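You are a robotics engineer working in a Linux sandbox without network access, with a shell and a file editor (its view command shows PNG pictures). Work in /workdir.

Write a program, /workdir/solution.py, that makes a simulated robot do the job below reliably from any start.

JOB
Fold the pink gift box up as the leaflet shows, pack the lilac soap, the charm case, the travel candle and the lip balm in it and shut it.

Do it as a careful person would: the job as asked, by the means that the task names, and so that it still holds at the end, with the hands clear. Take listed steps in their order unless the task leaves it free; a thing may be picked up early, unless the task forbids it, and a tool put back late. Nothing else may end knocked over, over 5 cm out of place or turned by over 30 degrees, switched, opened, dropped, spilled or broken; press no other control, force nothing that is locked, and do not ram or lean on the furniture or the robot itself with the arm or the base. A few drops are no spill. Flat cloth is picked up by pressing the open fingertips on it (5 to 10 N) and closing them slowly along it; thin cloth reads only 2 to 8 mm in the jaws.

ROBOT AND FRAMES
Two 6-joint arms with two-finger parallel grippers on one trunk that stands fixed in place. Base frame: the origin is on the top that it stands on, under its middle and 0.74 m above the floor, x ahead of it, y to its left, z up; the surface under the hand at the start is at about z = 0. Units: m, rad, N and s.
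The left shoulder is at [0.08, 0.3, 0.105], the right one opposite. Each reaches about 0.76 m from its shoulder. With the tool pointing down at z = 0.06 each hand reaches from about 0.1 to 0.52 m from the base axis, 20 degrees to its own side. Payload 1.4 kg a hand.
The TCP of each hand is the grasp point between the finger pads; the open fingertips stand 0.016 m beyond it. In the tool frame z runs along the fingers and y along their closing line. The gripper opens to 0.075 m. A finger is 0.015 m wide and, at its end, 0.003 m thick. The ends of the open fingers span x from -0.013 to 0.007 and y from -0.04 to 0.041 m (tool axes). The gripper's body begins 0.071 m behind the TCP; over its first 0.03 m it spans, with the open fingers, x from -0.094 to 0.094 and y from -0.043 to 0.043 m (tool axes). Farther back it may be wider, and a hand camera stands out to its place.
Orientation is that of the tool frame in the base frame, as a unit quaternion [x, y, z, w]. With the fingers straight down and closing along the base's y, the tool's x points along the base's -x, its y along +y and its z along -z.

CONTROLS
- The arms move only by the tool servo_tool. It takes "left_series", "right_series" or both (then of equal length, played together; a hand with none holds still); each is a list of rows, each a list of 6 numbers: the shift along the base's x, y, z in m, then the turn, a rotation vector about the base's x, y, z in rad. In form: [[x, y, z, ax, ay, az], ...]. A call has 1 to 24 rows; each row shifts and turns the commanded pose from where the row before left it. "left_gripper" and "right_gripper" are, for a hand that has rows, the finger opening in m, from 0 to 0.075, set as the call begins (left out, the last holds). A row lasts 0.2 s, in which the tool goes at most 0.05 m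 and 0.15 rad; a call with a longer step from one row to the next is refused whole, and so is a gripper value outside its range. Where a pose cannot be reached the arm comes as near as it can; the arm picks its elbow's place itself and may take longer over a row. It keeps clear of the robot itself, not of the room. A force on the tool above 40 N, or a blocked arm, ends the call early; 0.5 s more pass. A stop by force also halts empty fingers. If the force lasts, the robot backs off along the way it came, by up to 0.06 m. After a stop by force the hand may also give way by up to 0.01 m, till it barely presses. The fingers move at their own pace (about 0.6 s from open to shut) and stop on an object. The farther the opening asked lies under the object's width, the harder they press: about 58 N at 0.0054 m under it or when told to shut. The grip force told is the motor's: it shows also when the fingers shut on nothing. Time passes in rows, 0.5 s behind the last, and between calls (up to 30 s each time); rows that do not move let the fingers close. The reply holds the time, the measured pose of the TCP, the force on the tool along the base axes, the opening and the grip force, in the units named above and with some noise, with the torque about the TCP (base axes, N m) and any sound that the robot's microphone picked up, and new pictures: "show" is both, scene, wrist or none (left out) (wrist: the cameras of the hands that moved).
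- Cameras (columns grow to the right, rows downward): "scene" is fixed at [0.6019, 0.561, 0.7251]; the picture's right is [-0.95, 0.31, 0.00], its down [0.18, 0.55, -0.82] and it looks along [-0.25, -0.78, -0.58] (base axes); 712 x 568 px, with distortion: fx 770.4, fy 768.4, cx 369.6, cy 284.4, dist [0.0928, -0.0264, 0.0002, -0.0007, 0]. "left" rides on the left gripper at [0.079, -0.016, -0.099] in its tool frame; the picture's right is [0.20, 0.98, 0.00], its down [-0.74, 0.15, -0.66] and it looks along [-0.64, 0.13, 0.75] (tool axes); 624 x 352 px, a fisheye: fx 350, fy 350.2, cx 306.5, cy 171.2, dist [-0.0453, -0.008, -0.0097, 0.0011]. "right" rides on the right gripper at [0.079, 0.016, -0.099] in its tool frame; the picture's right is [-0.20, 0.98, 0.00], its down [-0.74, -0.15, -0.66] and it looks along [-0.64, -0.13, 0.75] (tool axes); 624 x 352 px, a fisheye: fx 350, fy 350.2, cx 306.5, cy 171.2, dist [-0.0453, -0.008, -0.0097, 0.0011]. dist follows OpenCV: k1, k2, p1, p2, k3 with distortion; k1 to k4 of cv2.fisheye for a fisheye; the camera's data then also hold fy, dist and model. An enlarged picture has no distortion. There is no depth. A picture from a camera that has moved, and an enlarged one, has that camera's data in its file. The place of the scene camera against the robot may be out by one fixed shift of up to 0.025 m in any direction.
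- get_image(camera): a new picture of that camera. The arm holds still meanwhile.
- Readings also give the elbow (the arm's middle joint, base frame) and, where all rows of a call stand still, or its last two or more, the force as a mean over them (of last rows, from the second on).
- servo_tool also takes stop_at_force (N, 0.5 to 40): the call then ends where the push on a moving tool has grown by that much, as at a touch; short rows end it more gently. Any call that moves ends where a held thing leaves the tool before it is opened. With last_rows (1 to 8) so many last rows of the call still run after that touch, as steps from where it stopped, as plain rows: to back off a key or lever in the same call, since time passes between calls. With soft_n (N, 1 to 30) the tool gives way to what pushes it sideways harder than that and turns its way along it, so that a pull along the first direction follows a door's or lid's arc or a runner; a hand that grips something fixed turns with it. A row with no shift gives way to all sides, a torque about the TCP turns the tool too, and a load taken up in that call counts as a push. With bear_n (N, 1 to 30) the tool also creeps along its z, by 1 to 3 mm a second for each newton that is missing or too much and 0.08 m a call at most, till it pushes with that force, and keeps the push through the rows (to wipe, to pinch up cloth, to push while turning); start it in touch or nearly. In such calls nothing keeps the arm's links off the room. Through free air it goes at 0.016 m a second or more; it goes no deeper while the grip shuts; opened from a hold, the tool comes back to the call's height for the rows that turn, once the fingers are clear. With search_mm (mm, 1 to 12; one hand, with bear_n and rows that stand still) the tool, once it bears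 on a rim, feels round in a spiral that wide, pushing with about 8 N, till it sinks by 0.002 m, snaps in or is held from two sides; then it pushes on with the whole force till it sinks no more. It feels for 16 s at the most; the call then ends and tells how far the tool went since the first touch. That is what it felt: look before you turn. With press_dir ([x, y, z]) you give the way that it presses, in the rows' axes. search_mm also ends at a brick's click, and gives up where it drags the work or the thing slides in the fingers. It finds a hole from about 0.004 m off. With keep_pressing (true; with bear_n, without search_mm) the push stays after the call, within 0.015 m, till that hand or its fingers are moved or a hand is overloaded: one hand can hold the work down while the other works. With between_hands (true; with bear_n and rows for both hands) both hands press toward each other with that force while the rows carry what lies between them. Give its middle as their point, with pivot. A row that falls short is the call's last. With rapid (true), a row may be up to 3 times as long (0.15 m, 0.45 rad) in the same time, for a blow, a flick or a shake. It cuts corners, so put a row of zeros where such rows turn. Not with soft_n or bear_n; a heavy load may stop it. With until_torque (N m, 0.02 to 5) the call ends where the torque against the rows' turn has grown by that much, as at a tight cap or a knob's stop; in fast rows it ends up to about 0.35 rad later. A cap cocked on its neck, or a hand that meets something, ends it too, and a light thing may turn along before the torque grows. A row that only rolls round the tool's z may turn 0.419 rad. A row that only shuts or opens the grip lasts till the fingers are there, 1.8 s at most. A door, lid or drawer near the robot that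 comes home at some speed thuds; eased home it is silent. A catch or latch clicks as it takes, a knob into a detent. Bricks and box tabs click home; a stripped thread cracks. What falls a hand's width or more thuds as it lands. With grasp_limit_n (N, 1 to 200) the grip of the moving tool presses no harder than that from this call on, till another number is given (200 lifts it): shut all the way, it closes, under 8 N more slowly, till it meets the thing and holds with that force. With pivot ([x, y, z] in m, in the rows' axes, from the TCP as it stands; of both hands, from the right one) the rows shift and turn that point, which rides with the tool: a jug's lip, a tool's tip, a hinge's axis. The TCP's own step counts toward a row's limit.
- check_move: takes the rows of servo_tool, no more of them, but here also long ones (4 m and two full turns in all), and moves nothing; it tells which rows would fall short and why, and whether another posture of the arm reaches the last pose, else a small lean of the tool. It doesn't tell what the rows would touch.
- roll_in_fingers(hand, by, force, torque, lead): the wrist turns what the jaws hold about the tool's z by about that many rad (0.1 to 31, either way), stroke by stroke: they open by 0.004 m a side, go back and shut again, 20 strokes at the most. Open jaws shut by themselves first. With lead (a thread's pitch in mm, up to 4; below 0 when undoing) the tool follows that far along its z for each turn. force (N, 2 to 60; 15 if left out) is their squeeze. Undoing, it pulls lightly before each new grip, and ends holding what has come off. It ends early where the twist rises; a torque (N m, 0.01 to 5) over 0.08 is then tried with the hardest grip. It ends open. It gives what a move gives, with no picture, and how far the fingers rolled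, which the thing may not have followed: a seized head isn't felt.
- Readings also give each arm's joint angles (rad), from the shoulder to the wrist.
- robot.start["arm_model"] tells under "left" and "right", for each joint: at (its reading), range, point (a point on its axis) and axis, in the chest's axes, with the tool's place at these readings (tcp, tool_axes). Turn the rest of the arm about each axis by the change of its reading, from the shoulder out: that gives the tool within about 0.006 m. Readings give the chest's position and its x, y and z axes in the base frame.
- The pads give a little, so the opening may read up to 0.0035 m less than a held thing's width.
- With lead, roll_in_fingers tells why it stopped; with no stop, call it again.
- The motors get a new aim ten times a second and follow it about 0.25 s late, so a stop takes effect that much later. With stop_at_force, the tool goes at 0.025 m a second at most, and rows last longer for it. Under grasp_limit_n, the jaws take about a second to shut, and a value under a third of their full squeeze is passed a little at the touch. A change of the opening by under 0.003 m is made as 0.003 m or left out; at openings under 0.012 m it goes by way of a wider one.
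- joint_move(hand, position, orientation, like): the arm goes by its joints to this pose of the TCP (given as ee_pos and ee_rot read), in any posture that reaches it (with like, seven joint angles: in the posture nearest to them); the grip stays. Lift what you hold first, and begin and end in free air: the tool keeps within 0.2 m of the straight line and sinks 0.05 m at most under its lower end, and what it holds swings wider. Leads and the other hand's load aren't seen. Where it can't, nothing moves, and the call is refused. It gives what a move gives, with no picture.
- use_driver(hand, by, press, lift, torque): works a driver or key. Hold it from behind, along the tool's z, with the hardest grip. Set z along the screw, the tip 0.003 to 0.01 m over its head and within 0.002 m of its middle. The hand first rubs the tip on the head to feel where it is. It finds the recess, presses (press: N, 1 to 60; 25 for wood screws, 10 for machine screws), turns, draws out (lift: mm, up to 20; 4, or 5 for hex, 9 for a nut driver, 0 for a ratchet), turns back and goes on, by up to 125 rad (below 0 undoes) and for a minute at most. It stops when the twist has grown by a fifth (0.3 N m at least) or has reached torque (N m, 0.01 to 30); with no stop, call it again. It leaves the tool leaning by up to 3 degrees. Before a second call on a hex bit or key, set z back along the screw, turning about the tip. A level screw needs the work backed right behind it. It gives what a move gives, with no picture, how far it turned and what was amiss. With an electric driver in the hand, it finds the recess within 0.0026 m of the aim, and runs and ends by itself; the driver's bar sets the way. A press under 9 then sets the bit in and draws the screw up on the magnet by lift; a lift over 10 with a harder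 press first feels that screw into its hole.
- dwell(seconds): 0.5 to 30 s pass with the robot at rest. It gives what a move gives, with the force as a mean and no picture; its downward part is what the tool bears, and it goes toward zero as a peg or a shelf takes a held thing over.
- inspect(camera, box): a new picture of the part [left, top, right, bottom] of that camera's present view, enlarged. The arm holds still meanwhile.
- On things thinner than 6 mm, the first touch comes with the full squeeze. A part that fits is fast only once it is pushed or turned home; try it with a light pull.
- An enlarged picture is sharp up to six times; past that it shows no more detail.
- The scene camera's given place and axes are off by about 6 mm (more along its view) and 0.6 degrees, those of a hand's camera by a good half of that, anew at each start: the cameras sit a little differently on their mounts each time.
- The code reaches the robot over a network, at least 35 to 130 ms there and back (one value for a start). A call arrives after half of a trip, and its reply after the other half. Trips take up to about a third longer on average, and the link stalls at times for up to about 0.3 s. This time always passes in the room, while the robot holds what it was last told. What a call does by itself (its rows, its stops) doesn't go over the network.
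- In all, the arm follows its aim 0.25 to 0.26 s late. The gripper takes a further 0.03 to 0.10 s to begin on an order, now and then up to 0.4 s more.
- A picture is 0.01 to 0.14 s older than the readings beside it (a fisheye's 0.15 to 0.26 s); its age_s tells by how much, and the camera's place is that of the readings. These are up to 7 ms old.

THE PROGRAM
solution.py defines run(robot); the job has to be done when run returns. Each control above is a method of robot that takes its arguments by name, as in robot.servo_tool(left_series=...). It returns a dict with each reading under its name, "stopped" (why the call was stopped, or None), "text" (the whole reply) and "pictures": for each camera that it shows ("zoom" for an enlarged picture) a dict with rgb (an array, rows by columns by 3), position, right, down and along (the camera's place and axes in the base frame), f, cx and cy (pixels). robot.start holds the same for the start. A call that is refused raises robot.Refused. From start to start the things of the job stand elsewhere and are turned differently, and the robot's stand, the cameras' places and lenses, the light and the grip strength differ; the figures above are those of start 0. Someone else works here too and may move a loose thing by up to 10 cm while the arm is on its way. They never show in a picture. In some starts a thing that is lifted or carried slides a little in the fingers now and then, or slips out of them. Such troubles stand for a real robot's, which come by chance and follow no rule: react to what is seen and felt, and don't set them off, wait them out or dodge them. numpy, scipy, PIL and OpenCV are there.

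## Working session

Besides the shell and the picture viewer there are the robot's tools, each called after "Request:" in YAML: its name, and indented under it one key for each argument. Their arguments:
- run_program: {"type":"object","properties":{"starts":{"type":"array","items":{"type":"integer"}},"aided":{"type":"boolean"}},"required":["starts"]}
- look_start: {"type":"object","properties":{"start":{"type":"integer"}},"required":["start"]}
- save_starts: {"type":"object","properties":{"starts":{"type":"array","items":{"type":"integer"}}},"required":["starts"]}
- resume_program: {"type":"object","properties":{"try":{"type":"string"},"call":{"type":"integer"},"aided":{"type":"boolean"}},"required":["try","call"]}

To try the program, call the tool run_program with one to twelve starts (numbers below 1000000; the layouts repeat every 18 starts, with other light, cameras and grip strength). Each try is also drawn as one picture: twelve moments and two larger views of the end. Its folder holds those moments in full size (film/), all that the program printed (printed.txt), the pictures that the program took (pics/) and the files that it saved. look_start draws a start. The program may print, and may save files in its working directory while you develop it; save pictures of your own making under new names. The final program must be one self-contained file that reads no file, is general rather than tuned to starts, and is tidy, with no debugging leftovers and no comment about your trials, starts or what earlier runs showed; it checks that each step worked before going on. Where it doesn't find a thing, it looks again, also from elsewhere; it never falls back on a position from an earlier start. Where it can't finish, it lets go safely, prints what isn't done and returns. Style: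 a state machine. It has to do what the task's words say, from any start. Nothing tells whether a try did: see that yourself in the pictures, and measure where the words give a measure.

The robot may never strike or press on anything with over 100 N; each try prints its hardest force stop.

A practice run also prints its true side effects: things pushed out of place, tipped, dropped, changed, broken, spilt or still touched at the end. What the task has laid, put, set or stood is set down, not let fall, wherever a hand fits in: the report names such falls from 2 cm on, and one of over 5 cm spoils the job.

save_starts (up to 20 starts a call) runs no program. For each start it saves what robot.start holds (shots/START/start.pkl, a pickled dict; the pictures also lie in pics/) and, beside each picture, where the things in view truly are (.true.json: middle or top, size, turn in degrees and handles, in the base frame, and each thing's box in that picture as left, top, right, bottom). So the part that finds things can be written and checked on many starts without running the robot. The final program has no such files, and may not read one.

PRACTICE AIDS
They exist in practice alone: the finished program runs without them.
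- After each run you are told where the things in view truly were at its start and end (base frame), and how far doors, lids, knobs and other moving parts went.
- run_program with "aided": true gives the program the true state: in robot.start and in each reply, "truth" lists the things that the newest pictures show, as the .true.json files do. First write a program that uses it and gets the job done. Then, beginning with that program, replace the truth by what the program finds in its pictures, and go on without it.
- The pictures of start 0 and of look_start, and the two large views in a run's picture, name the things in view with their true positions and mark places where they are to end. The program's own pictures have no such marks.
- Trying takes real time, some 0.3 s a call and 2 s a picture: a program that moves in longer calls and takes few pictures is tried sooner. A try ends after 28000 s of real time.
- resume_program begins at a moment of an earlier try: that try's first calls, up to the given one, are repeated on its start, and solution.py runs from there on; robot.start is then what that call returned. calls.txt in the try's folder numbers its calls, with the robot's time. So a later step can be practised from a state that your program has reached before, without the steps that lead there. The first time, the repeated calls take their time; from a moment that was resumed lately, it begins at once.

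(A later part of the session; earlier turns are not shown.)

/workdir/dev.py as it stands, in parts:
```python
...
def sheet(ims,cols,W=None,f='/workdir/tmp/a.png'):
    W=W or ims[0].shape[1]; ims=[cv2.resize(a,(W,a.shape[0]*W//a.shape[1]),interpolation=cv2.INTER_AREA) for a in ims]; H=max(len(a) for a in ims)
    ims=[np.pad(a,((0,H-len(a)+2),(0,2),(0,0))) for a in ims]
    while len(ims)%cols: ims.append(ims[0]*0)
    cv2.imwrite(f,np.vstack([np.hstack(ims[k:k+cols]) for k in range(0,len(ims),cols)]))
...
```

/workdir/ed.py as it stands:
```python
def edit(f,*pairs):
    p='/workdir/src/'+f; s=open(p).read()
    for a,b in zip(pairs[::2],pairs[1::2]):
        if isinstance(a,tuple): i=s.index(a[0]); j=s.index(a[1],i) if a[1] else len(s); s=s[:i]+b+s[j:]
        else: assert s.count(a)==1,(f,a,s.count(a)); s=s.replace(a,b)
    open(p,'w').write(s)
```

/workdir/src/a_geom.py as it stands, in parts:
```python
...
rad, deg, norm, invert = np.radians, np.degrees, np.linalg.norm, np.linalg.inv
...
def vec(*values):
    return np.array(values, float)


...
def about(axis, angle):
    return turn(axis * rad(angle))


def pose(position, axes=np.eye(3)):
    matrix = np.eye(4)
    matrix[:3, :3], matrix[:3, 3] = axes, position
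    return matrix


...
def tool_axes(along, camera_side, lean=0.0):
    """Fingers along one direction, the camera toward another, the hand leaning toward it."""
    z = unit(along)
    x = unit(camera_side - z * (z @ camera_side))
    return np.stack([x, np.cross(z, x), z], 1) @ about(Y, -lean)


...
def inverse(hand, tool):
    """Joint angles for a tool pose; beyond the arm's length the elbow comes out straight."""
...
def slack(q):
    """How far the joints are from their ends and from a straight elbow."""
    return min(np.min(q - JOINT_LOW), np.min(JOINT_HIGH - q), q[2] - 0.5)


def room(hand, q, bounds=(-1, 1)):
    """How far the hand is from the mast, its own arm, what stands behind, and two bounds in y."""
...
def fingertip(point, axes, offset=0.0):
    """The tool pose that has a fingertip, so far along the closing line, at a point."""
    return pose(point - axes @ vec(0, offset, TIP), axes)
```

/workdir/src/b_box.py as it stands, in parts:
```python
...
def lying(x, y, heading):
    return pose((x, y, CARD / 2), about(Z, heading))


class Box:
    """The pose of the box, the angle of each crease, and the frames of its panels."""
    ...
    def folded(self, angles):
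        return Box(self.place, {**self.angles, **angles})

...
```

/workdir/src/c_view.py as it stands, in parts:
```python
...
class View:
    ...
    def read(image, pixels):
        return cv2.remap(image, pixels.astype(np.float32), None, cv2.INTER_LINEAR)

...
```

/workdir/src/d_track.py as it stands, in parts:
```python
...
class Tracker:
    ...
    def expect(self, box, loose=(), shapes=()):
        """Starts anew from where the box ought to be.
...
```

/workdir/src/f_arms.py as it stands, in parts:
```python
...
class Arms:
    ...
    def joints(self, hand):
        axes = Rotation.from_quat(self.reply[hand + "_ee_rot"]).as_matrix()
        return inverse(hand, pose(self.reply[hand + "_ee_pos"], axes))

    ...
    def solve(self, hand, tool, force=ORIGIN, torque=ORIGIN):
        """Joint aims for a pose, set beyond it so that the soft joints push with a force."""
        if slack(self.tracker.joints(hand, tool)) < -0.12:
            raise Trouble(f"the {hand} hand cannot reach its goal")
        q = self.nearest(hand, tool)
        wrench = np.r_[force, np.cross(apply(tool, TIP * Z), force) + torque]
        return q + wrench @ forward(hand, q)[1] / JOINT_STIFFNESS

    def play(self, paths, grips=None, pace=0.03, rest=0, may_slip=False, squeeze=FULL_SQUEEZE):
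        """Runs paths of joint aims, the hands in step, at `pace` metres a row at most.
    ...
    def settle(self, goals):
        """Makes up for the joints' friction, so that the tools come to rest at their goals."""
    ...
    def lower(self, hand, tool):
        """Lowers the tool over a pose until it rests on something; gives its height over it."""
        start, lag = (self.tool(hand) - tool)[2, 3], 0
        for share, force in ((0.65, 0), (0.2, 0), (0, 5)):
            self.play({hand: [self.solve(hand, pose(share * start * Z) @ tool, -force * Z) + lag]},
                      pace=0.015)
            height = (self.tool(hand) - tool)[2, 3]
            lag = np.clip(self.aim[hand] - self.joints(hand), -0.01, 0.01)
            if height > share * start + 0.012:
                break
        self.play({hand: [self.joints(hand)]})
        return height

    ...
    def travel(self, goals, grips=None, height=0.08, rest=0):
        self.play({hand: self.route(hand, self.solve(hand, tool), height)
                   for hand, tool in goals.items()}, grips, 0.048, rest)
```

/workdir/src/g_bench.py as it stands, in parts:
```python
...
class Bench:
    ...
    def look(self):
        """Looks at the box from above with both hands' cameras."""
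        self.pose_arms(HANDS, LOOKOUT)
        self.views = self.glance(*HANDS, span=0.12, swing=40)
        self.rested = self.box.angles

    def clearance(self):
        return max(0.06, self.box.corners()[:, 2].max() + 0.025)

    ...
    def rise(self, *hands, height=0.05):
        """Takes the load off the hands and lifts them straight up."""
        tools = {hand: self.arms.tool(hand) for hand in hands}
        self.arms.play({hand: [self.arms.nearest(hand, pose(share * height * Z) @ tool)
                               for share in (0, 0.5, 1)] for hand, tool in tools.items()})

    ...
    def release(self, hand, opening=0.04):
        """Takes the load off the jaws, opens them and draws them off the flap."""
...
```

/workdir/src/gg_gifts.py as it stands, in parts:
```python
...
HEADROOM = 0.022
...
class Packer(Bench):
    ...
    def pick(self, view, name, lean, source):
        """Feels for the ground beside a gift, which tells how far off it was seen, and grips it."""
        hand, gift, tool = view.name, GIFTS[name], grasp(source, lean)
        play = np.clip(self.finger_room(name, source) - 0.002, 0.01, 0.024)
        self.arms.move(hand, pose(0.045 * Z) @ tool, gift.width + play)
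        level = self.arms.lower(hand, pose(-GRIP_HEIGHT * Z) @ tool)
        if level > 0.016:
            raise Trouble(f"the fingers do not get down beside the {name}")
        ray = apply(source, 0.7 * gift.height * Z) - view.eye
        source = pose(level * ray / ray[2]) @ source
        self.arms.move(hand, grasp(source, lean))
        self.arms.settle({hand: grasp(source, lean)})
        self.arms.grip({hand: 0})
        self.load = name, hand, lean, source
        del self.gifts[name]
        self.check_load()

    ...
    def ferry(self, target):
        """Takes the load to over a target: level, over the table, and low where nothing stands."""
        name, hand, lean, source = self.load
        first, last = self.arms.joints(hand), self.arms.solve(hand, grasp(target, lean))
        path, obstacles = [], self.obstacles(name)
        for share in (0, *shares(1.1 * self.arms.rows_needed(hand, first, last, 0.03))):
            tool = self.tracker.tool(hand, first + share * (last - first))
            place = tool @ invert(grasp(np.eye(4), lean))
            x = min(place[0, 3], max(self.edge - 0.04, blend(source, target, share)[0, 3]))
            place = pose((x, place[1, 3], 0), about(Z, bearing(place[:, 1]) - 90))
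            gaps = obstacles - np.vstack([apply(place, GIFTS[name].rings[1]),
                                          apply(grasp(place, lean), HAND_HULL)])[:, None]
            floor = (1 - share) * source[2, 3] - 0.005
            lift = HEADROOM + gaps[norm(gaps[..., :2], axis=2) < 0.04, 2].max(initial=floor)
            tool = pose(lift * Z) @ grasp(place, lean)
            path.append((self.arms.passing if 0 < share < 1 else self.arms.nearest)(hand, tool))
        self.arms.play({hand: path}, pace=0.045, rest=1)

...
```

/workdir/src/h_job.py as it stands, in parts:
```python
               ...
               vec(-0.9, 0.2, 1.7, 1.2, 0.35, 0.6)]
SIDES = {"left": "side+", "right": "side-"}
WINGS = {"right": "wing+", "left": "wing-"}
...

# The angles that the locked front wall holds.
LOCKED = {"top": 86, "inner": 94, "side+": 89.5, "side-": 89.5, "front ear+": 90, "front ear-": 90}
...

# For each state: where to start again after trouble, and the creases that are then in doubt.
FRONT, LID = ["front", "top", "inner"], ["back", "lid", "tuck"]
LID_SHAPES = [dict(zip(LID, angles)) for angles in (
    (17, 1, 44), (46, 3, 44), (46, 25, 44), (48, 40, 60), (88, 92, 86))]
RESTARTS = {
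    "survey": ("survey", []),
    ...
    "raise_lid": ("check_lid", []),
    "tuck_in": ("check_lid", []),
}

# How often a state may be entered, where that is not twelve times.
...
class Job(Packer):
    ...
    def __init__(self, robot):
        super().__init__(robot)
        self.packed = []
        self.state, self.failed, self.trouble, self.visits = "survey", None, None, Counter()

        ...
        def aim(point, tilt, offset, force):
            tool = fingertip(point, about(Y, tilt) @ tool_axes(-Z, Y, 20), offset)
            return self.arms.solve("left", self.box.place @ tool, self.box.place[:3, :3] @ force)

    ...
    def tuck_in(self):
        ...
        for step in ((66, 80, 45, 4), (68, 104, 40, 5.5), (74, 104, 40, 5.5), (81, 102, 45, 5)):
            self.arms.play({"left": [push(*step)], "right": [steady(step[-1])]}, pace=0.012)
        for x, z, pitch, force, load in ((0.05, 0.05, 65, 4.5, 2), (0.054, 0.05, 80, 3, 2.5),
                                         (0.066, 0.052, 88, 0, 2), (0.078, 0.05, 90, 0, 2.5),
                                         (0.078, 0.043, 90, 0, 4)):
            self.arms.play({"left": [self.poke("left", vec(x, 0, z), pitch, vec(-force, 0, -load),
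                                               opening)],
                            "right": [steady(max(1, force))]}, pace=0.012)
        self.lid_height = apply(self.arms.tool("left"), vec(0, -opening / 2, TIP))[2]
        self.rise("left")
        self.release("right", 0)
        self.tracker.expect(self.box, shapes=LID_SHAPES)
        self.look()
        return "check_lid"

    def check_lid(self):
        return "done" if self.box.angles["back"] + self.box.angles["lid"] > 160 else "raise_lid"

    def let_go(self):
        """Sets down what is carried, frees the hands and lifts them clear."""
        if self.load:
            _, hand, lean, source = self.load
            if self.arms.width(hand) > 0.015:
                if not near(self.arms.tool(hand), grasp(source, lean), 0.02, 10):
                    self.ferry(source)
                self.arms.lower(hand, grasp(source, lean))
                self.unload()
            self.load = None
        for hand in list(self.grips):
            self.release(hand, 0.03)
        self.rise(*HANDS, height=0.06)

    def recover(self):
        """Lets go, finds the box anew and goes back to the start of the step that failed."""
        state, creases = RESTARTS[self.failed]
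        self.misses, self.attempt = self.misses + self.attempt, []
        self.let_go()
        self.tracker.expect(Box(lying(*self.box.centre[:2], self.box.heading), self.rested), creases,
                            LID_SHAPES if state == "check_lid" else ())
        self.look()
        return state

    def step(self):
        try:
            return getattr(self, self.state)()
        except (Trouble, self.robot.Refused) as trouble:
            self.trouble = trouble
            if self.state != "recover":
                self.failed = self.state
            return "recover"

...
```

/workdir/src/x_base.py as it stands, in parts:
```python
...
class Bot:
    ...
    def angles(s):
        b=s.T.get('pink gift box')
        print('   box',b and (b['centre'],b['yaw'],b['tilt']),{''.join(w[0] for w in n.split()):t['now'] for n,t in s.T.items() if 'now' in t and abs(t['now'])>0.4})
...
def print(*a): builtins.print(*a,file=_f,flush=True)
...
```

```bash
cd /workdir && python3 - <<'E'
from ed import edit
edit('f_arms.py',
('        start, lag = (self.tool(hand) - tool)[2, 3], 0','        self.play({hand: [self.joints(hand)]})\n        return height'),
'''        start, lag = (self.tool(hand) - tool)[2, 3], 0
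        for goal in (0.65 * start, 0.2 * start, -0.009):
            self.play({hand: [self.solve(hand, pose(goal * Z) @ tool) + lag]}, pace=0.015)
            height = (self.tool(hand) - tool)[2, 3]
            lag = np.clip(self.aim[hand] - self.joints(hand), -0.01, 0.01)
            if height > goal + 0.012:
                break
''')
edit('gg_gifts.py',
'if level > 0.016:','if level > gift.height - 0.003:',
('            floor = (1 - share)','            tool = pose(lift * Z) @ grasp'),
'''            lift = (HEADROOM + max(0.0, source[2, 3])
                    + gaps[norm(gaps[..., :2], axis=2) < 0.04, 2].max(initial=0.018))
''')
edit('h_job.py',
('        self.lid_height = ','    def let_go'),
'''        self.rise("left")
        self.release("right", 0)
        self.tracker.expect(self.box.folded(SHUT), shapes=LID_SHAPES)
        self.look()
        return "check_lid"

    def press_home(self):
        """Two fingertips press the lid flush with the front wall, and feel that it gets there."""
        spot = fingertip(vec(0.0575, 0, 0.0445), tool_axes(vec(0.08, 0, -1), about(Z, -12) @ X))
        tool = self.box.place @ spot
        self.arms.travel({"left": pose(0.025 * Z) @ tool}, {"left": 0.02}, self.clearance())
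        self.arms.settle({"left": pose(0.025 * Z) @ tool})
        self.arms.play({"left": [self.arms.solve("left", tool, -force * Z) for force in (0, 18)]},
                       pace=0.012, rest=3)
        self.flush = (self.arms.tool("left") - tool)[2, 3] < 0.008
        self.rise("left")
        self.tracker.expect(self.box, shapes=LID_SHAPES)
        self.look()
        return "check_lid"

    def check_lid(self):
        if self.box.angles["back"] + self.box.angles["lid"] < 155:
            self.flush = False
            return "raise_lid"
        return "done" if self.flush else "press_home"

''',
('LID_SHAPES = [','RESTARTS = {'),'',
'''# For each state: where to start again after trouble, and the creases that are then in doubt.
FRONT, LID = ["front", "top", "inner"], ["back", "lid", "tuck"]
''','''# For each state: where to start again after trouble, and the creases that are then in doubt.
''',
'''# The angles that the locked''','''# The shapes in which the lid can come to rest, from open to shut.
LID_SHAPES = [dict(zip(LID, angles)) for angles in (
    (17, 1, 44), (46, 3, 44), (46, 25, 44), (48, 40, 60), (88, 92, 86))]
SHUT = LID_SHAPES[-1]

# The angles that the locked''',
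'''SIDES = {"left"''','''FRONT, LID = ["front", "top", "inner"], ["back", "lid", "tuck"]
SIDES = {"left"''',
'''    "tuck_in": ("check_lid", []),
''','''    "tuck_in": ("check_lid", []),
    "press_home": ("check_lid", []),
''',
'self.packed = []\n','self.packed, self.flush = [], False\n',
('        self.tracker.expect(Box(lying(*self.box.centre[:2]','    def step('),
'''        if state != "survey":
            box = Box(lying(*self.box.centre[:2], self.box.heading), self.rested)
            self.tracker.expect(box, creases, LID_SHAPES if state == "check_lid" else ())
            self.look()
        return state

''')
E
cat > tmp/k10.py <<'E'
exec(open('/workdir/dev.py').read())
for a in (0,-12,12,180,168,192):
  for h in (90,95,100):
    tool=lying(0.268,0.088,h)@fingertip(vec(0.0575, 0, 0.0445), tool_axes(vec(0.08, 0, -1), about(Z, a) @ X)); q=inverse('left',tool); print(a,h,q.round(2),'%.2f %.3f'%(slack(q),room('left',q)))
ims=[]
for l in (2,4):
    for c in ('scene','left','right'): ims.append(cv2.imread(f'shots/{l}/pics/000_{c}.png'))
sheet(ims,3,560)
E
python3 tmp/k10.py | awk 'NR%3==2'
```

```text
0 95 [-0.8   0.15  1.93  1.12  0.05  0.69] 0.42 0.108
-12 95 [-0.82  0.13  1.96  1.12  0.05  0.87] 0.42 0.122
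12 95 [-0.77  0.17  1.91  1.12  0.05  0.5 ] 0.41 0.094
180 95 [-0.56 -0.09  2.15  1.13  0.06 -2.22] -0.16 0.088
168 95 [-0.54 -0.06  2.13  1.12  0.06 -1.99] 0.07 0.097
192 95 [-0.59 -0.12  2.18  1.13  0.06 -2.46] -0.40 0.083
```

View /workdir/tmp/a.png

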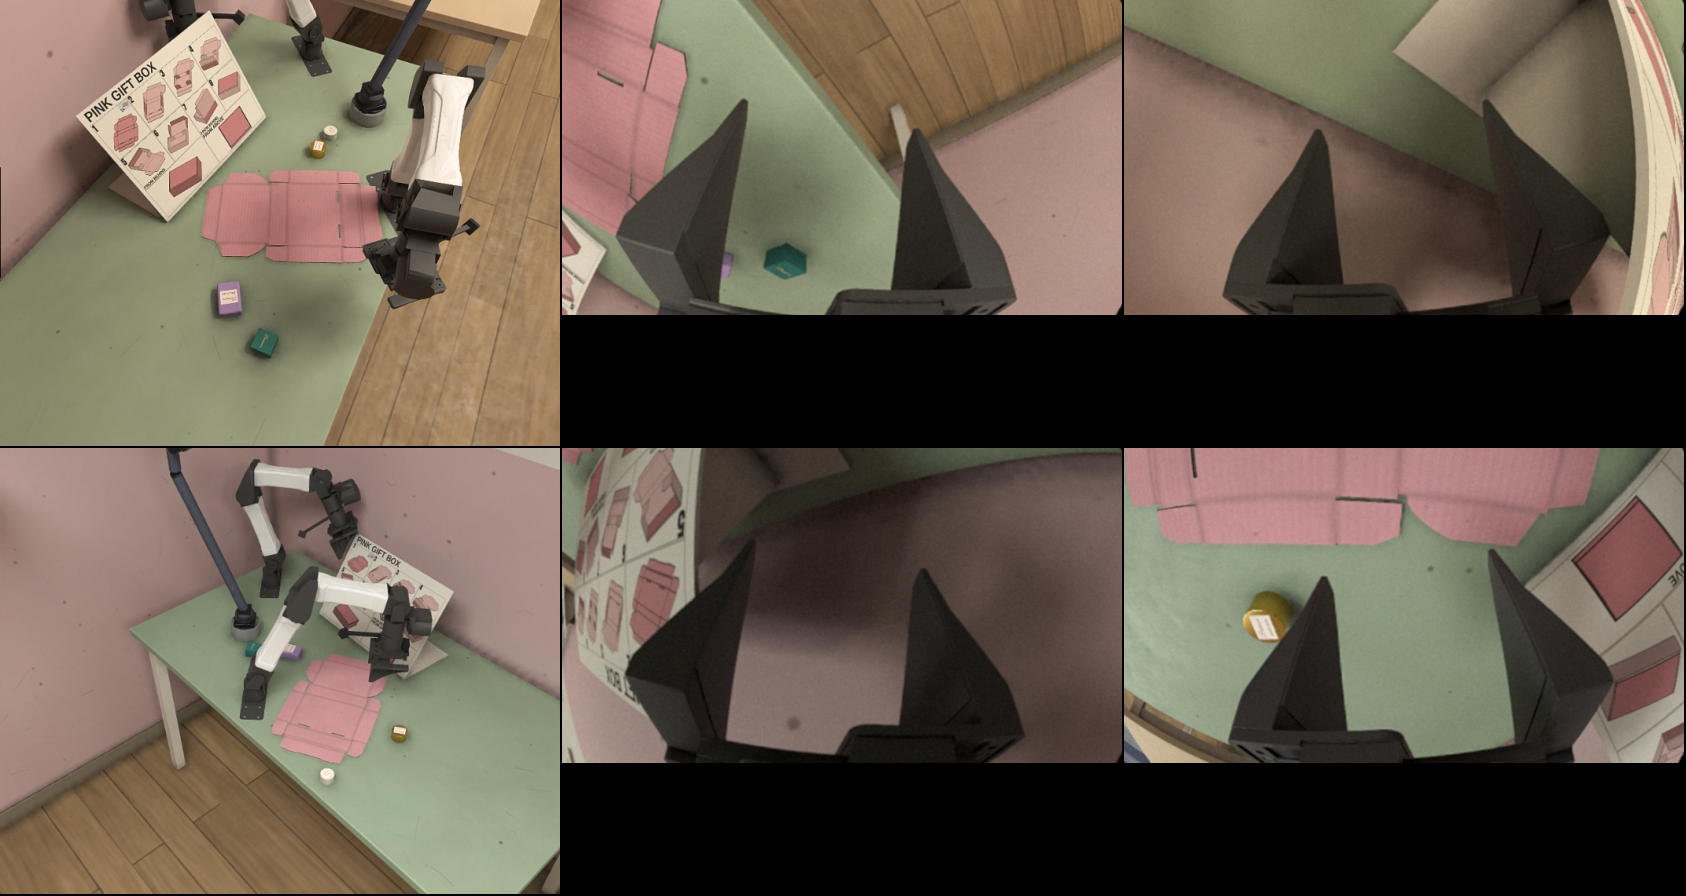

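```bash
cd /workdir && ./mkdev troubles=4 && python3 dry.py 6 0.38 q | tail -3;  python3 dry.py 5 0.45 q | tail -3; mkdir -p old/v6 && cp src/*.py old/v6/
```

```text
== END done 403 t786 (252,-288,2) h26 
   warn ['clear_table', 'park', 'cc', 'carry', 'carry', 'pick', 'pick', '<lambda>', 'lower'] {('left', 'room'): 0.003}
== END done 413 t778 (322,240,2) h26 
```

Request:
run_program:
  starts: [37,39,41,44,45,47,49,52,43,5]
  aided: true

```text
start 37: the program ran to its end; ended at 229 s after 144 calls; force stops 5, the hardest at 40 N; side effects: pamper box is still touched; picture: runs/071_start37/film.png
truly, at the start (base frame, m): pink gift box middle [0.237, -0.318, 0.002], turned 75.0 degrees; lilac soap middle [0.024, -0.542, 0.013], turned -10.0 degrees; pink gift box inside top [0.235, -0.318, 0.003], turned 75.0 degrees; charm case middle [0.254, -0.546, 0.015], turned 30.0 degrees; travel candle middle [0.159, -0.056, 0.014], turned -85.0 degrees; lip balm middle [0.258, -0.087, 0.012], turned -34.0 degrees; pink gift box inner wall middle [0.369, -0.354, 0.002], turned to 0.0 degrees (shut 90.0, open 0.0); pink gift box wall top middle [0.346, -0.348, 0.002], turned to -0.0 degrees (shut 90.0, open 0.0); pink gift box right front ear middle [0.353, -0.233, 0.002], turned to -0.0 degrees (shut 90.0, open 0.0); pink gift box front wall middle [0.322, -0.341, 0.002], turned to -0.0 degrees (shut 90.0, open 0.0); pink gift box right side middle [0.266, -0.209, 0.002], turned to 0.0 degrees (shut 90.0, open 0.0); pink gift box left front ear middle [0.294, -0.451, 0.002], turned to -0.0 degrees (shut 90.0, open 0.0); pink gift box left side middle [0.207, -0.427, 0.002], turned to 0.0 degrees (shut 90.0, open 0.0); pink gift box right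 back ear middle [0.182, -0.186, 0.002], turned to 0.0 degrees (shut 90.0, open 0.0); pink gift box back wall middle [0.151, -0.295, 0.002], turned to -0.0 degrees (shut 90.0, open 0.0); pink gift box left back ear middle [0.122, -0.404, 0.002], turned to 0.0 degrees (shut 90.0, open 0.0)
truly, at the end (base frame, m): pink gift box middle [0.276, -0.111, 0.002], turned 78.0 degrees; lilac soap middle [0.024, -0.542, 0.013], turned -10.0 degrees; pink gift box inside top [0.274, -0.111, 0.003], turned 78.0 degrees; charm case middle [0.254, -0.546, 0.015], turned 30.0 degrees; travel candle middle [0.161, -0.578, 0.014], turned 110.0 degrees; lip balm middle [0.261, -0.651, 0.012], turned -140.0 degrees; pink gift box back wall middle [0.19, -0.092, 0.002], turned to 0.0 degrees (shut 90.0, open 0.0); pink gift box left back ear middle [0.166, -0.203, 0.002], turned to 0.6 degrees (shut 90.0, open 0.0); pink gift box left side middle [0.252, -0.222, 0.002], turned to 0.6 degrees (shut 90.0, open 0.0); pink gift box right back ear middle [0.215, 0.018, 0.002], turned to 0.5 degrees (shut 90.0, open 0.0); pink gift box right side middle [0.3, -0.001, 0.002], turned to 0.5 degrees (shut 90.0, open 0.0); pink gift box lid middle [0.109, -0.074, 0.002], turned to -0.0 degrees (shut 90.0, open 0.0); pink gift box front wall middle [0.362, -0.13, 0.002], turned to 0.4 degrees (shut 90.0, open 0.0); pink gift box wall top middle [0.387, -0.136, 0.002], turned to -0.1 degrees (shut 90.0, open 0.0); pink gift box left lid wing middle [0.084, -0.174, 0.002], turned to 0.0 degrees (shut 90.0, open 0.0); pink gift box right lid wing middle [0.128, 0.027, 0.002], turned to 0.1 degrees (shut 90.0, open 0.0)
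truly, parts that move: pink gift box inner wall turns from 90 (shut) to 0 (open) degrees: 0 at the start, 0 to 0 on the way, -0 at the end; pink gift box wall top turns from 90 (shut) to 0 (open) degrees: -0 at the start, -0.1 to -0 on the way, -0.1 at the end; pink gift box right front ear turns from 90 (shut) to 0 (open) degrees: -0 at the start, -0 to 0.4 on the way, 0.4 at the end; pink gift box front wall turns from 90 (shut) to 0 (open) degrees: -0 at the start, -0 to 0.5 on the way, 0.4 at the end; pink gift box right side turns from 90 (shut) to 0 (open) degrees: 0 at the start, 0 to 0.5 on the way, 0.5 at the end; pink gift box left front ear turns from 90 (shut) to 0 (open) degrees: -0 at the start, -0 to 0.5 on the way, 0.4 at the end; pink gift box left side turns from 90 (shut) to 0 (open) degrees: 0 at the start, 0 to 0.6 on the way, 0.6 at the end; pink gift box right back ear turns from 90 (shut) to 0 (open) degrees: 0 at the start, 0 to 0.5 on the way, 0.5 at the end

start 39: the program ran to its end; ended at 1327 s after 871 calls; force stops 2, the hardest at 40 N; side effects: none; picture: runs/071_start39/film.png
truly, at the start (base frame, m): pink gift box middle [0.201, 0.117, 0.002], turned 85.0 degrees; lilac soap middle [0.158, -0.16, 0.013], turned 19.0 degrees; pink gift box inside top [0.199, 0.117, 0.003], turned 85.0 degrees; charm case middle [0.272, -0.081, 0.015], turned 136.0 degrees; travel candle middle [0.207, 0.445, 0.014], turned -177.0 degrees; lip balm middle [0.307, 0.373, 0.012], turned 30.0 degrees; pink gift box right front ear middle [0.301, 0.221, 0.002], turned to -0.0 degrees (shut 90.0, open 0.0); pink gift box right side middle [0.211, 0.229, 0.002], turned to 0.0 degrees (shut 90.0, open 0.0); pink gift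 box inner wall middle [0.338, 0.104, 0.002], turned to 0.0 degrees (shut 90.0, open 0.0); pink gift box wall top middle [0.313, 0.106, 0.002], turned to -0.0 degrees (shut 90.0, open 0.0); pink gift box front wall middle [0.289, 0.109, 0.002], turned to -0.0 degrees (shut 90.0, open 0.0); pink gift box right back ear middle [0.124, 0.237, 0.002], turned to 0.0 degrees (shut 90.0, open 0.0); pink gift box left front ear middle [0.281, -0.004, 0.002], turned to -0.0 degrees (shut 90.0, open 0.0); pink gift box back wall middle [0.113, 0.125, 0.002], turned to -0.0 degrees (shut 90.0, open 0.0); pink gift box left side middle [0.191, 0.004, 0.002], turned to 0.0 degrees (shut 90.0, open 0.0); pink gift box right lid wing middle [0.037, 0.235, 0.002], turned to 0.0 degrees (shut 90.0, open 0.0)
truly, at the end (base frame, m): pink gift box middle [0.28, 0.094, 0.002], turned -176.0 degrees; pink gift box inside top [0.28, 0.092, 0.003], turned -176.0 degrees; pink gift box lid middle [0.28, 0.086, 0.045], turned to 92.8 degrees (shut 90.0, open 0.0); pink gift box wall top middle [0.275, 0.157, 0.045], turned to 79.2 degrees (shut 90.0, open 0.0); pink gift box left lid wing middle [0.367, 0.096, 0.029], turned to 88.9 degrees (shut 90.0, open 0.0); pink gift box lid flap middle [0.275, 0.149, 0.028], turned to 85.0 degrees (shut 90.0, open 0.0); pink gift box back wall middle [0.285, 0.026, 0.023], turned to 87.0 degrees (shut 90.0, open 0.0); pink gift box left back ear middle [0.352, 0.035, 0.023], turned to 89.5 degrees (shut 90.0, open 0.0); pink gift box left side middle [0.371, 0.1, 0.023], turned to 89.1 degrees (shut 90.0, open 0.0); pink gift box inner wall middle [0.275, 0.154, 0.025], turned to 101.2 degrees (shut 90.0, open 0.0); pink gift box left front ear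 middle [0.339, 0.162, 0.023], turned to 89.6 degrees (shut 90.0, open 0.0); pink gift box front wall middle [0.275, 0.16, 0.023], turned to 89.5 degrees (shut 90.0, open 0.0); pink gift box right lid wing middle [0.193, 0.082, 0.029], turned to 88.9 degrees (shut 90.0, open 0.0); pink gift box right back ear middle [0.217, 0.025, 0.023], turned to 89.5 degrees (shut 90.0, open 0.0); pink gift box right front ear middle [0.21, 0.152, 0.023], turned to 89.5 degrees (shut 90.0, open 0.0); pink gift box right side middle [0.188, 0.087, 0.023], turned to 89.1 degrees (shut 90.0, open 0.0)
truly, parts that move: pink gift box right front ear turns from 90 (shut) to 0 (open) degrees: -0 at the start, -1.3 to 134.2 on the way, 89.5 at the end; pink gift box right side turns from 90 (shut) to 0 (open) degrees: 0 at the start, 0 to 136.3 on the way, 89.1 at the end; pink gift box inner wall turns from 90 (shut) to 0 (open) degrees: 0 at the start, -0.1 to 111.8 on the way, 101.2 at the end; pink gift box wall top turns from 90 (shut) to 0 (open) degrees: -0 at the start, -0 to 81.6 on the way, 79.2 at the end; pink gift box front wall turns from 90 (shut) to 0 (open) degrees: -0 at the start, -0.2 to 90.8 on the way, 89.5 at the end; pink gift box right back ear turns from 90 (shut) to 0 (open) degrees: 0 at the start, -1.3 to 163.6 on the way, 89.5 at the end; pink gift box left front ear turns from 90 (shut) to 0 (open) degrees: -0 at the start, -1.4 to 155.1 on the way, 89.6 at the end; pink gift box back wall turns from 90 (shut) to 0 (open) degrees: -0 at the start, -1 to 90.6 on the way, 87 at the end

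start 41: the program ran to its end; ended at 934 s after 561 calls; force stops 0; side effects: none; picture: runs/071_start41/film.png
truly, at the start (base frame, m): pink gift box middle [0.322, 0.24, 0.002], turned 116.0 degrees; lilac soap middle [0.224, 0.012, 0.013], turned 120.0 degrees; pink gift box inside top [0.32, 0.239, 0.003], turned 116.0 degrees; charm case middle [0.014, 0.126, 0.015], turned 166.0 degrees; travel candle middle [0.253, 0.443, 0.014], turned 104.0 degrees; lip balm middle [0.296, 0.539, 0.012], turned -97.0 degrees; pink gift box right front ear middle [0.354, 0.381, 0.002], turned to -0.0 degrees (shut 90.0, open 0.0); pink gift box right side middle [0.273, 0.342, 0.002], turned to 0.0 degrees (shut 90.0, open 0.0); pink gift box right back ear middle [0.194, 0.303, 0.002], turned to 0.0 degrees (shut 90.0, open 0.0); pink gift box right lid wing middle [0.121, 0.256, 0.002], turned to 0.0 degrees (shut 90.0, open 0.0); pink gift box front wall middle [0.401, 0.278, 0.002], turned to -0.0 degrees (shut 90.0, open 0.0); pink gift box wall top middle [0.424, 0.289, 0.002], turned to -0.0 degrees (shut 90.0, open 0.0); pink gift box inner wall middle [0.446, 0.3, 0.002], turned to 0.0 degrees (shut 90.0, open 0.0); pink gift box left back ear middle [0.292, 0.1, 0.002], turned to 0.0 degrees (shut 90.0, open 0.0); pink gift box left lid wing middle [0.21, 0.071, 0.002], turned to 0.0 degrees (shut 90.0, open 0.0); pink gift box back wall middle [0.243, 0.201, 0.002], turned to -0.0 degrees (shut 90.0, open 0.0)
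truly, at the end (base frame, m): pink gift box middle [0.292, 0.085, 0.002], turned -176.0 degrees; pink gift box inside top [0.292, 0.083, 0.003], turned -176.0 degrees; pink gift box lid middle [0.292, 0.078, 0.045], turned to 92.9 degrees (shut 90.0, open 0.0); pink gift box wall top middle [0.288, 0.148, 0.045], turned to 80.1 degrees (shut 90.0, open 0.0); pink gift box left lid wing middle [0.379, 0.086, 0.029], turned to 88.5 degrees (shut 90.0, open 0.0); pink gift box lid flap middle [0.288, 0.14, 0.027], turned to 84.9 degrees (shut 90.0, open 0.0); pink gift box inner wall middle [0.288, 0.145, 0.025], turned to 100.3 degrees (shut 90.0, open 0.0); pink gift box left side middle [0.383, 0.091, 0.023], turned to 89.1 degrees (shut 90.0, open 0.0); pink gift box front wall middle [0.287, 0.151, 0.023], turned to 89.5 degrees (shut 90.0, open 0.0); pink gift box left front ear middle [0.352, 0.152, 0.023], turned to 89.5 degrees (shut 90.0, open 0.0); pink gift box back wall middle [0.296, 0.017, 0.023], turned to 87.0 degrees (shut 90.0, open 0.0); pink gift box left back ear middle [0.363, 0.026, 0.023], turned to 89.4 degrees (shut 90.0, open 0.0); pink gift box right lid wing middle [0.205, 0.075, 0.029], turned to 88.7 degrees (shut 90.0, open 0.0); pink gift box right back ear middle [0.229, 0.017, 0.023], turned to 89.5 degrees (shut 90.0, open 0.0); pink gift box right side middle [0.2, 0.079, 0.023], turned to 89.1 degrees (shut 90.0, open 0.0)
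truly, parts that move: pink gift box right front ear turns from 90 (shut) to 0 (open) degrees: -0 at the start, -1.3 to 132.1 on the way, 89.5 at the end; pink gift box right side turns from 90 (shut) to 0 (open) degrees: 0 at the start, 0 to 136.3 on the way, 89.1 at the end; pink gift box right back ear turns from 90 (shut) to 0 (open) degrees: 0 at the start, -1.3 to 165.8 on the way, 89.5 at the end; pink gift box right lid wing turns from 90 (shut) to 0 (open) degrees: 0 at the start, 0 to 172 on the way, 88.7 at the end; pink gift box front wall turns from 90 (shut) to 0 (open) degrees: -0 at the start, -0.2 to 90.7 on the way, 89.5 at the end; pink gift box wall top turns from 90 (shut) to 0 (open) degrees: -0 at the start, -0 to 82.4 on the way, 80.1 at the end; pink gift box inner wall turns from 90 (shut) to 0 (open) degrees: 0 at the start, 0 to 111.9 on the way, 100.3 at the end; pink gift box left back ear turns from 90 (shut) to 0 (open) degrees: 0 at the start, -1.3 to 164.9 on the way, 89.4 at the end

start 44: the program ran to its end; ended at 670 s after 397 calls; force stops 0; side effects: pamper box inner is still touched; pamper box left side is still touched; pamper box right front ear is still touched; picture: runs/071_start44/film.png
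truly, at the start (base frame, m): pink gift box middle [0.298, -0.315, 0.002], turned 94.0 degrees; lilac soap middle [0.15, -0.521, 0.013], turned -130.0 degrees; pink gift box inside top [0.296, -0.316, 0.003], turned 94.0 degrees; charm case middle [0.367, -0.587, 0.015], turned 163.0 degrees; travel candle middle [0.04, -0.126, 0.014], turned 0.0 degrees; lip balm middle [0.256, -0.065, 0.012], turned 129.0 degrees; pink gift box front wall middle [0.386, -0.31, 0.002], turned to -0.0 degrees (shut 90.0, open 0.0); pink gift box wall top middle [0.411, -0.308, 0.002], turned to -0.0 degrees (shut 90.0, open 0.0); pink gift box inner wall middle [0.435, -0.306, 0.002], turned to 0.0 degrees (shut 90.0, open 0.0); pink gift box right front ear middle [0.381, -0.197, 0.002], turned to -0.0 degrees (shut 90.0, open 0.0); pink gift box left front ear middle [0.396, -0.422, 0.002], turned to -0.0 degrees (shut 90.0, open 0.0); pink gift box right side middle [0.29, -0.203, 0.002], turned to 0.0 degrees (shut 90.0, open 0.0); pink gift box left side middle [0.306, -0.428, 0.002], turned to 0.0 degrees (shut 90.0, open 0.0); pink gift box back wall middle [0.21, -0.321, 0.002], turned to -0.0 degrees (shut 90.0, open 0.0); pink gift box right back ear middle [0.203, -0.209, 0.002], turned to 0.0 degrees (shut 90.0, open 0.0); pink gift box left back ear middle [0.218, -0.434, 0.002], turned to 0.0 degrees (shut 90.0, open 0.0)
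truly, at the end (base frame, m): pink gift box middle [0.265, 0.001, 0.002], turned 156.0 degrees; lilac soap middle [0.15, -0.521, 0.013], turned -130.0 degrees; pink gift box inside top [0.264, 0.0, 0.003], turned 156.0 degrees; charm case middle [0.367, -0.587, 0.015], turned 163.0 degrees; travel candle middle [0.255, -0.579, 0.014], turned -166.0 degrees; lip balm middle [0.152, -0.629, 0.012], turned -21.0 degrees; pink gift box right front ear middle [0.214, 0.081, 0.032], turned to 111.8 degrees (shut 90.0, open 0.0); pink gift box left back ear middle [0.301, -0.086, 0.024], turned to 84.7 degrees (shut 90.0, open 0.0); pink gift box left side middle [0.35, -0.036, 0.023], turned to 86.6 degrees (shut 90.0, open 0.0); pink gift box inner wall middle [0.301, 0.084, 0.008], turned to 112.6 degrees (shut 90.0, open 0.0); pink gift box front wall middle [0.3, 0.082, 0.003], turned to 4.7 degrees (shut 90.0, open 0.0); pink gift box wall top middle [0.309, 0.102, 0.009], turned to 72.0 degrees (shut 90.0, open 0.0); pink gift box right side middle [0.172, 0.042, 0.021], turned to 63.6 degrees (shut 90.0, open 0.0); pink gift box left front ear middle [0.353, 0.038, 0.025], turned to 78.2 degrees (shut 90.0, open 0.0); pink gift box back wall middle [0.229, -0.08, 0.002], turned to 0.2 degrees (shut 90.0, open 0.0); pink gift box right back ear middle [0.166, -0.027, 0.031], turned to 84.2 degrees (shut 90.0, open 0.0)
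truly, parts that move: pink gift box front wall turns from 90 (shut) to 0 (open) degrees: -0 at the start, -2.9 to 90.8 on the way, 4.7 at the end; pink gift box wall top turns from 90 (shut) to 0 (open) degrees: -0 at the start, -0.1 to 78.4 on the way, 72 at the end; pink gift box inner wall turns from 90 (shut) to 0 (open) degrees: 0 at the start, 0 to 113.4 on the way, 112.6 at the end; pink gift box right front ear turns from 90 (shut) to 0 (open) degrees: -0 at the start, -1.9 to 134.7 on the way, 111.8 at the end; pink gift box left front ear turns from 90 (shut) to 0 (open) degrees: -0 at the start, -2.2 to 152.6 on the way, 78.2 at the end; pink gift box right side turns from 90 (shut) to 0 (open) degrees: 0 at the start, 0 to 137.6 on the way, 63.6 at the end; pink gift box left side turns from 90 (shut) to 0 (open) degrees: 0 at the start, 0 to 136.7 on the way, 86.6 at the end; pink gift box back wall turns from 90 (shut) to 0 (open) degrees: -0 at the start, -2.4 to 2.1 on the way, 0.2 at the end

start 45: the program ran to its end; ended at 1084 s after 675 calls; force stops 0; side effects: none; picture: runs/071_start45/film.png
truly, at the start (base frame, m): pink gift box middle [0.259, -0.22, 0.002], turned 57.0 degrees; lilac soap middle [0.025, -0.494, 0.013], turned -44.0 degrees; pink gift box inside top [0.258, -0.219, 0.003], turned 57.0 degrees; charm case middle [0.296, -0.456, 0.015], turned 51.0 degrees; travel candle middle [0.352, 0.101, 0.014], turned -120.0 degrees; lip balm middle [0.246, -0.009, 0.012], turned -90.0 degrees; pink gift box inner wall middle [0.374, -0.295, 0.002], turned to 0.0 degrees (shut 90.0, open 0.0); pink gift box wall top middle [0.354, -0.282, 0.002], turned to -0.0 degrees (shut 90.0, open 0.0); pink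 gift box front wall middle [0.333, -0.268, 0.002], turned to -0.0 degrees (shut 90.0, open 0.0); pink gift box right front ear middle [0.397, -0.175, 0.002], turned to -0.0 degrees (shut 90.0, open 0.0); pink gift box left front ear middle [0.272, -0.364, 0.002], turned to -0.0 degrees (shut 90.0, open 0.0); pink gift box right side middle [0.322, -0.125, 0.002], turned to 0.0 degrees (shut 90.0, open 0.0); pink gift box left side middle [0.197, -0.314, 0.002], turned to 0.0 degrees (shut 90.0, open 0.0); pink gift box back wall middle [0.186, -0.171, 0.002], turned to -0.0 degrees (shut 90.0, open 0.0); pink gift box right back ear middle [0.248, -0.077, 0.002], turned to 0.0 degrees (shut 90.0, open 0.0); pink gift box left back ear middle [0.124, -0.266, 0.002], turned to 0.0 degrees (shut 90.0, open 0.0)
truly, at the end (base frame, m): pink gift box middle [0.282, 0.08, 0.002], turned -177.0 degrees; pink gift box inside top [0.282, 0.078, 0.003], turned -177.0 degrees; pink gift box lid middle [0.282, 0.073, 0.044], turned to 93.1 degrees (shut 90.0, open 0.0); pink gift box wall top middle [0.278, 0.143, 0.045], turned to 83.8 degrees (shut 90.0, open 0.0); pink gift box left lid wing middle [0.369, 0.08, 0.028], turned to 88.4 degrees (shut 90.0, open 0.0); pink gift box lid flap middle [0.279, 0.135, 0.027], turned to 84.7 degrees (shut 90.0, open 0.0); pink gift box left side middle [0.373, 0.084, 0.023], turned to 89.1 degrees (shut 90.0, open 0.0); pink gift box inner wall middle [0.279, 0.14, 0.024], turned to 96.8 degrees (shut 90.0, open 0.0); pink gift box left back ear middle [0.352, 0.02, 0.023], turned to 89.4 degrees (shut 90.0, open 0.0); pink gift box back wall middle [0.285, 0.012, 0.023], turned to 87.0 degrees (shut 90.0, open 0.0); pink gift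 box left front ear middle [0.343, 0.146, 0.023], turned to 89.5 degrees (shut 90.0, open 0.0); pink gift box front wall middle [0.278, 0.147, 0.023], turned to 89.4 degrees (shut 90.0, open 0.0); pink gift box right side middle [0.19, 0.075, 0.023], turned to 89.1 degrees (shut 90.0, open 0.0)
truly, parts that move: pink gift box inner wall turns from 90 (shut) to 0 (open) degrees: 0 at the start, -0.1 to 115.4 on the way, 96.8 at the end; pink gift box wall top turns from 90 (shut) to 0 (open) degrees: -0 at the start, -0.2 to 86.6 on the way, 83.8 at the end; pink gift box front wall turns from 90 (shut) to 0 (open) degrees: -0 at the start, -0.3 to 91.4 on the way, 89.4 at the end; pink gift box right front ear turns from 90 (shut) to 0 (open) degrees: -0 at the start, -1.3 to 133.5 on the way, 89.5 at the end; pink gift box left front ear turns from 90 (shut) to 0 (open) degrees: -0 at the start, -1.2 to 165.1 on the way, 89.5 at the end; pink gift box right side turns from 90 (shut) to 0 (open) degrees: 0 at the start, 0 to 136.2 on the way, 89.1 at the end; pink gift box left side turns from 90 (shut) to 0 (open) degrees: 0 at the start, 0 to 135.7 on the way, 89.1 at the end; pink gift box back wall turns from 90 (shut) to 0 (open) degrees: -0 at the start, -1.9 to 90.6 on the way, 87 at the end

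start 47: the program ran to its end; ended at 1047 s after 604 calls; force stops 0; side effects: pamper box lid is still touched; picture: runs/071_start47/film.png
truly, at the start (base frame, m): pink gift box middle [0.256, 0.297, 0.002], turned 118.0 degrees; lilac soap middle [0.324, 0.118, 0.013], turned -112.0 degrees; pink gift box inside top [0.254, 0.296, 0.003], turned 118.0 degrees; charm case middle [0.175, 0.034, 0.015], turned 141.0 degrees; travel candle middle [0.37, 0.541, 0.014], turned 123.0 degrees; pink gift box left front ear middle [0.389, 0.24, 0.002], turned to -0.0 degrees (shut 90.0, open 0.0); pink gift box wall top middle [0.355, 0.351, 0.002], turned to -0.0 degrees (shut 90.0, open 0.0); pink gift box inner wall middle [0.377, 0.362, 0.002], turned to 0.0 degrees (shut 90.0, open 0.0); pink gift box front wall middle [0.334, 0.339, 0.002], turned to -0.0 degrees (shut 90.0, open 0.0); pink gift box left side middle [0.309, 0.197, 0.002], turned to 0.0 degrees (shut 90.0, open 0.0); pink gift box right front ear middle [0.282, 0.439, 0.002], turned to -0.0 degrees (shut 90.0, open 0.0); pink gift box left back ear middle [0.232, 0.156, 0.002], turned to 0.0 degrees (shut 90.0, open 0.0); pink gift box right side middle [0.202, 0.397, 0.002], turned to 0.0 degrees (shut 90.0, open 0.0); pink gift box back wall middle [0.178, 0.255, 0.002], turned to -0.0 degrees (shut 90.0, open 0.0); pink gift box right back ear middle [0.125, 0.355, 0.002], turned to 0.0 degrees (shut 90.0, open 0.0); pink gift box left lid wing middle [0.151, 0.124, 0.002], turned to 0.0 degrees (shut 90.0, open 0.0)
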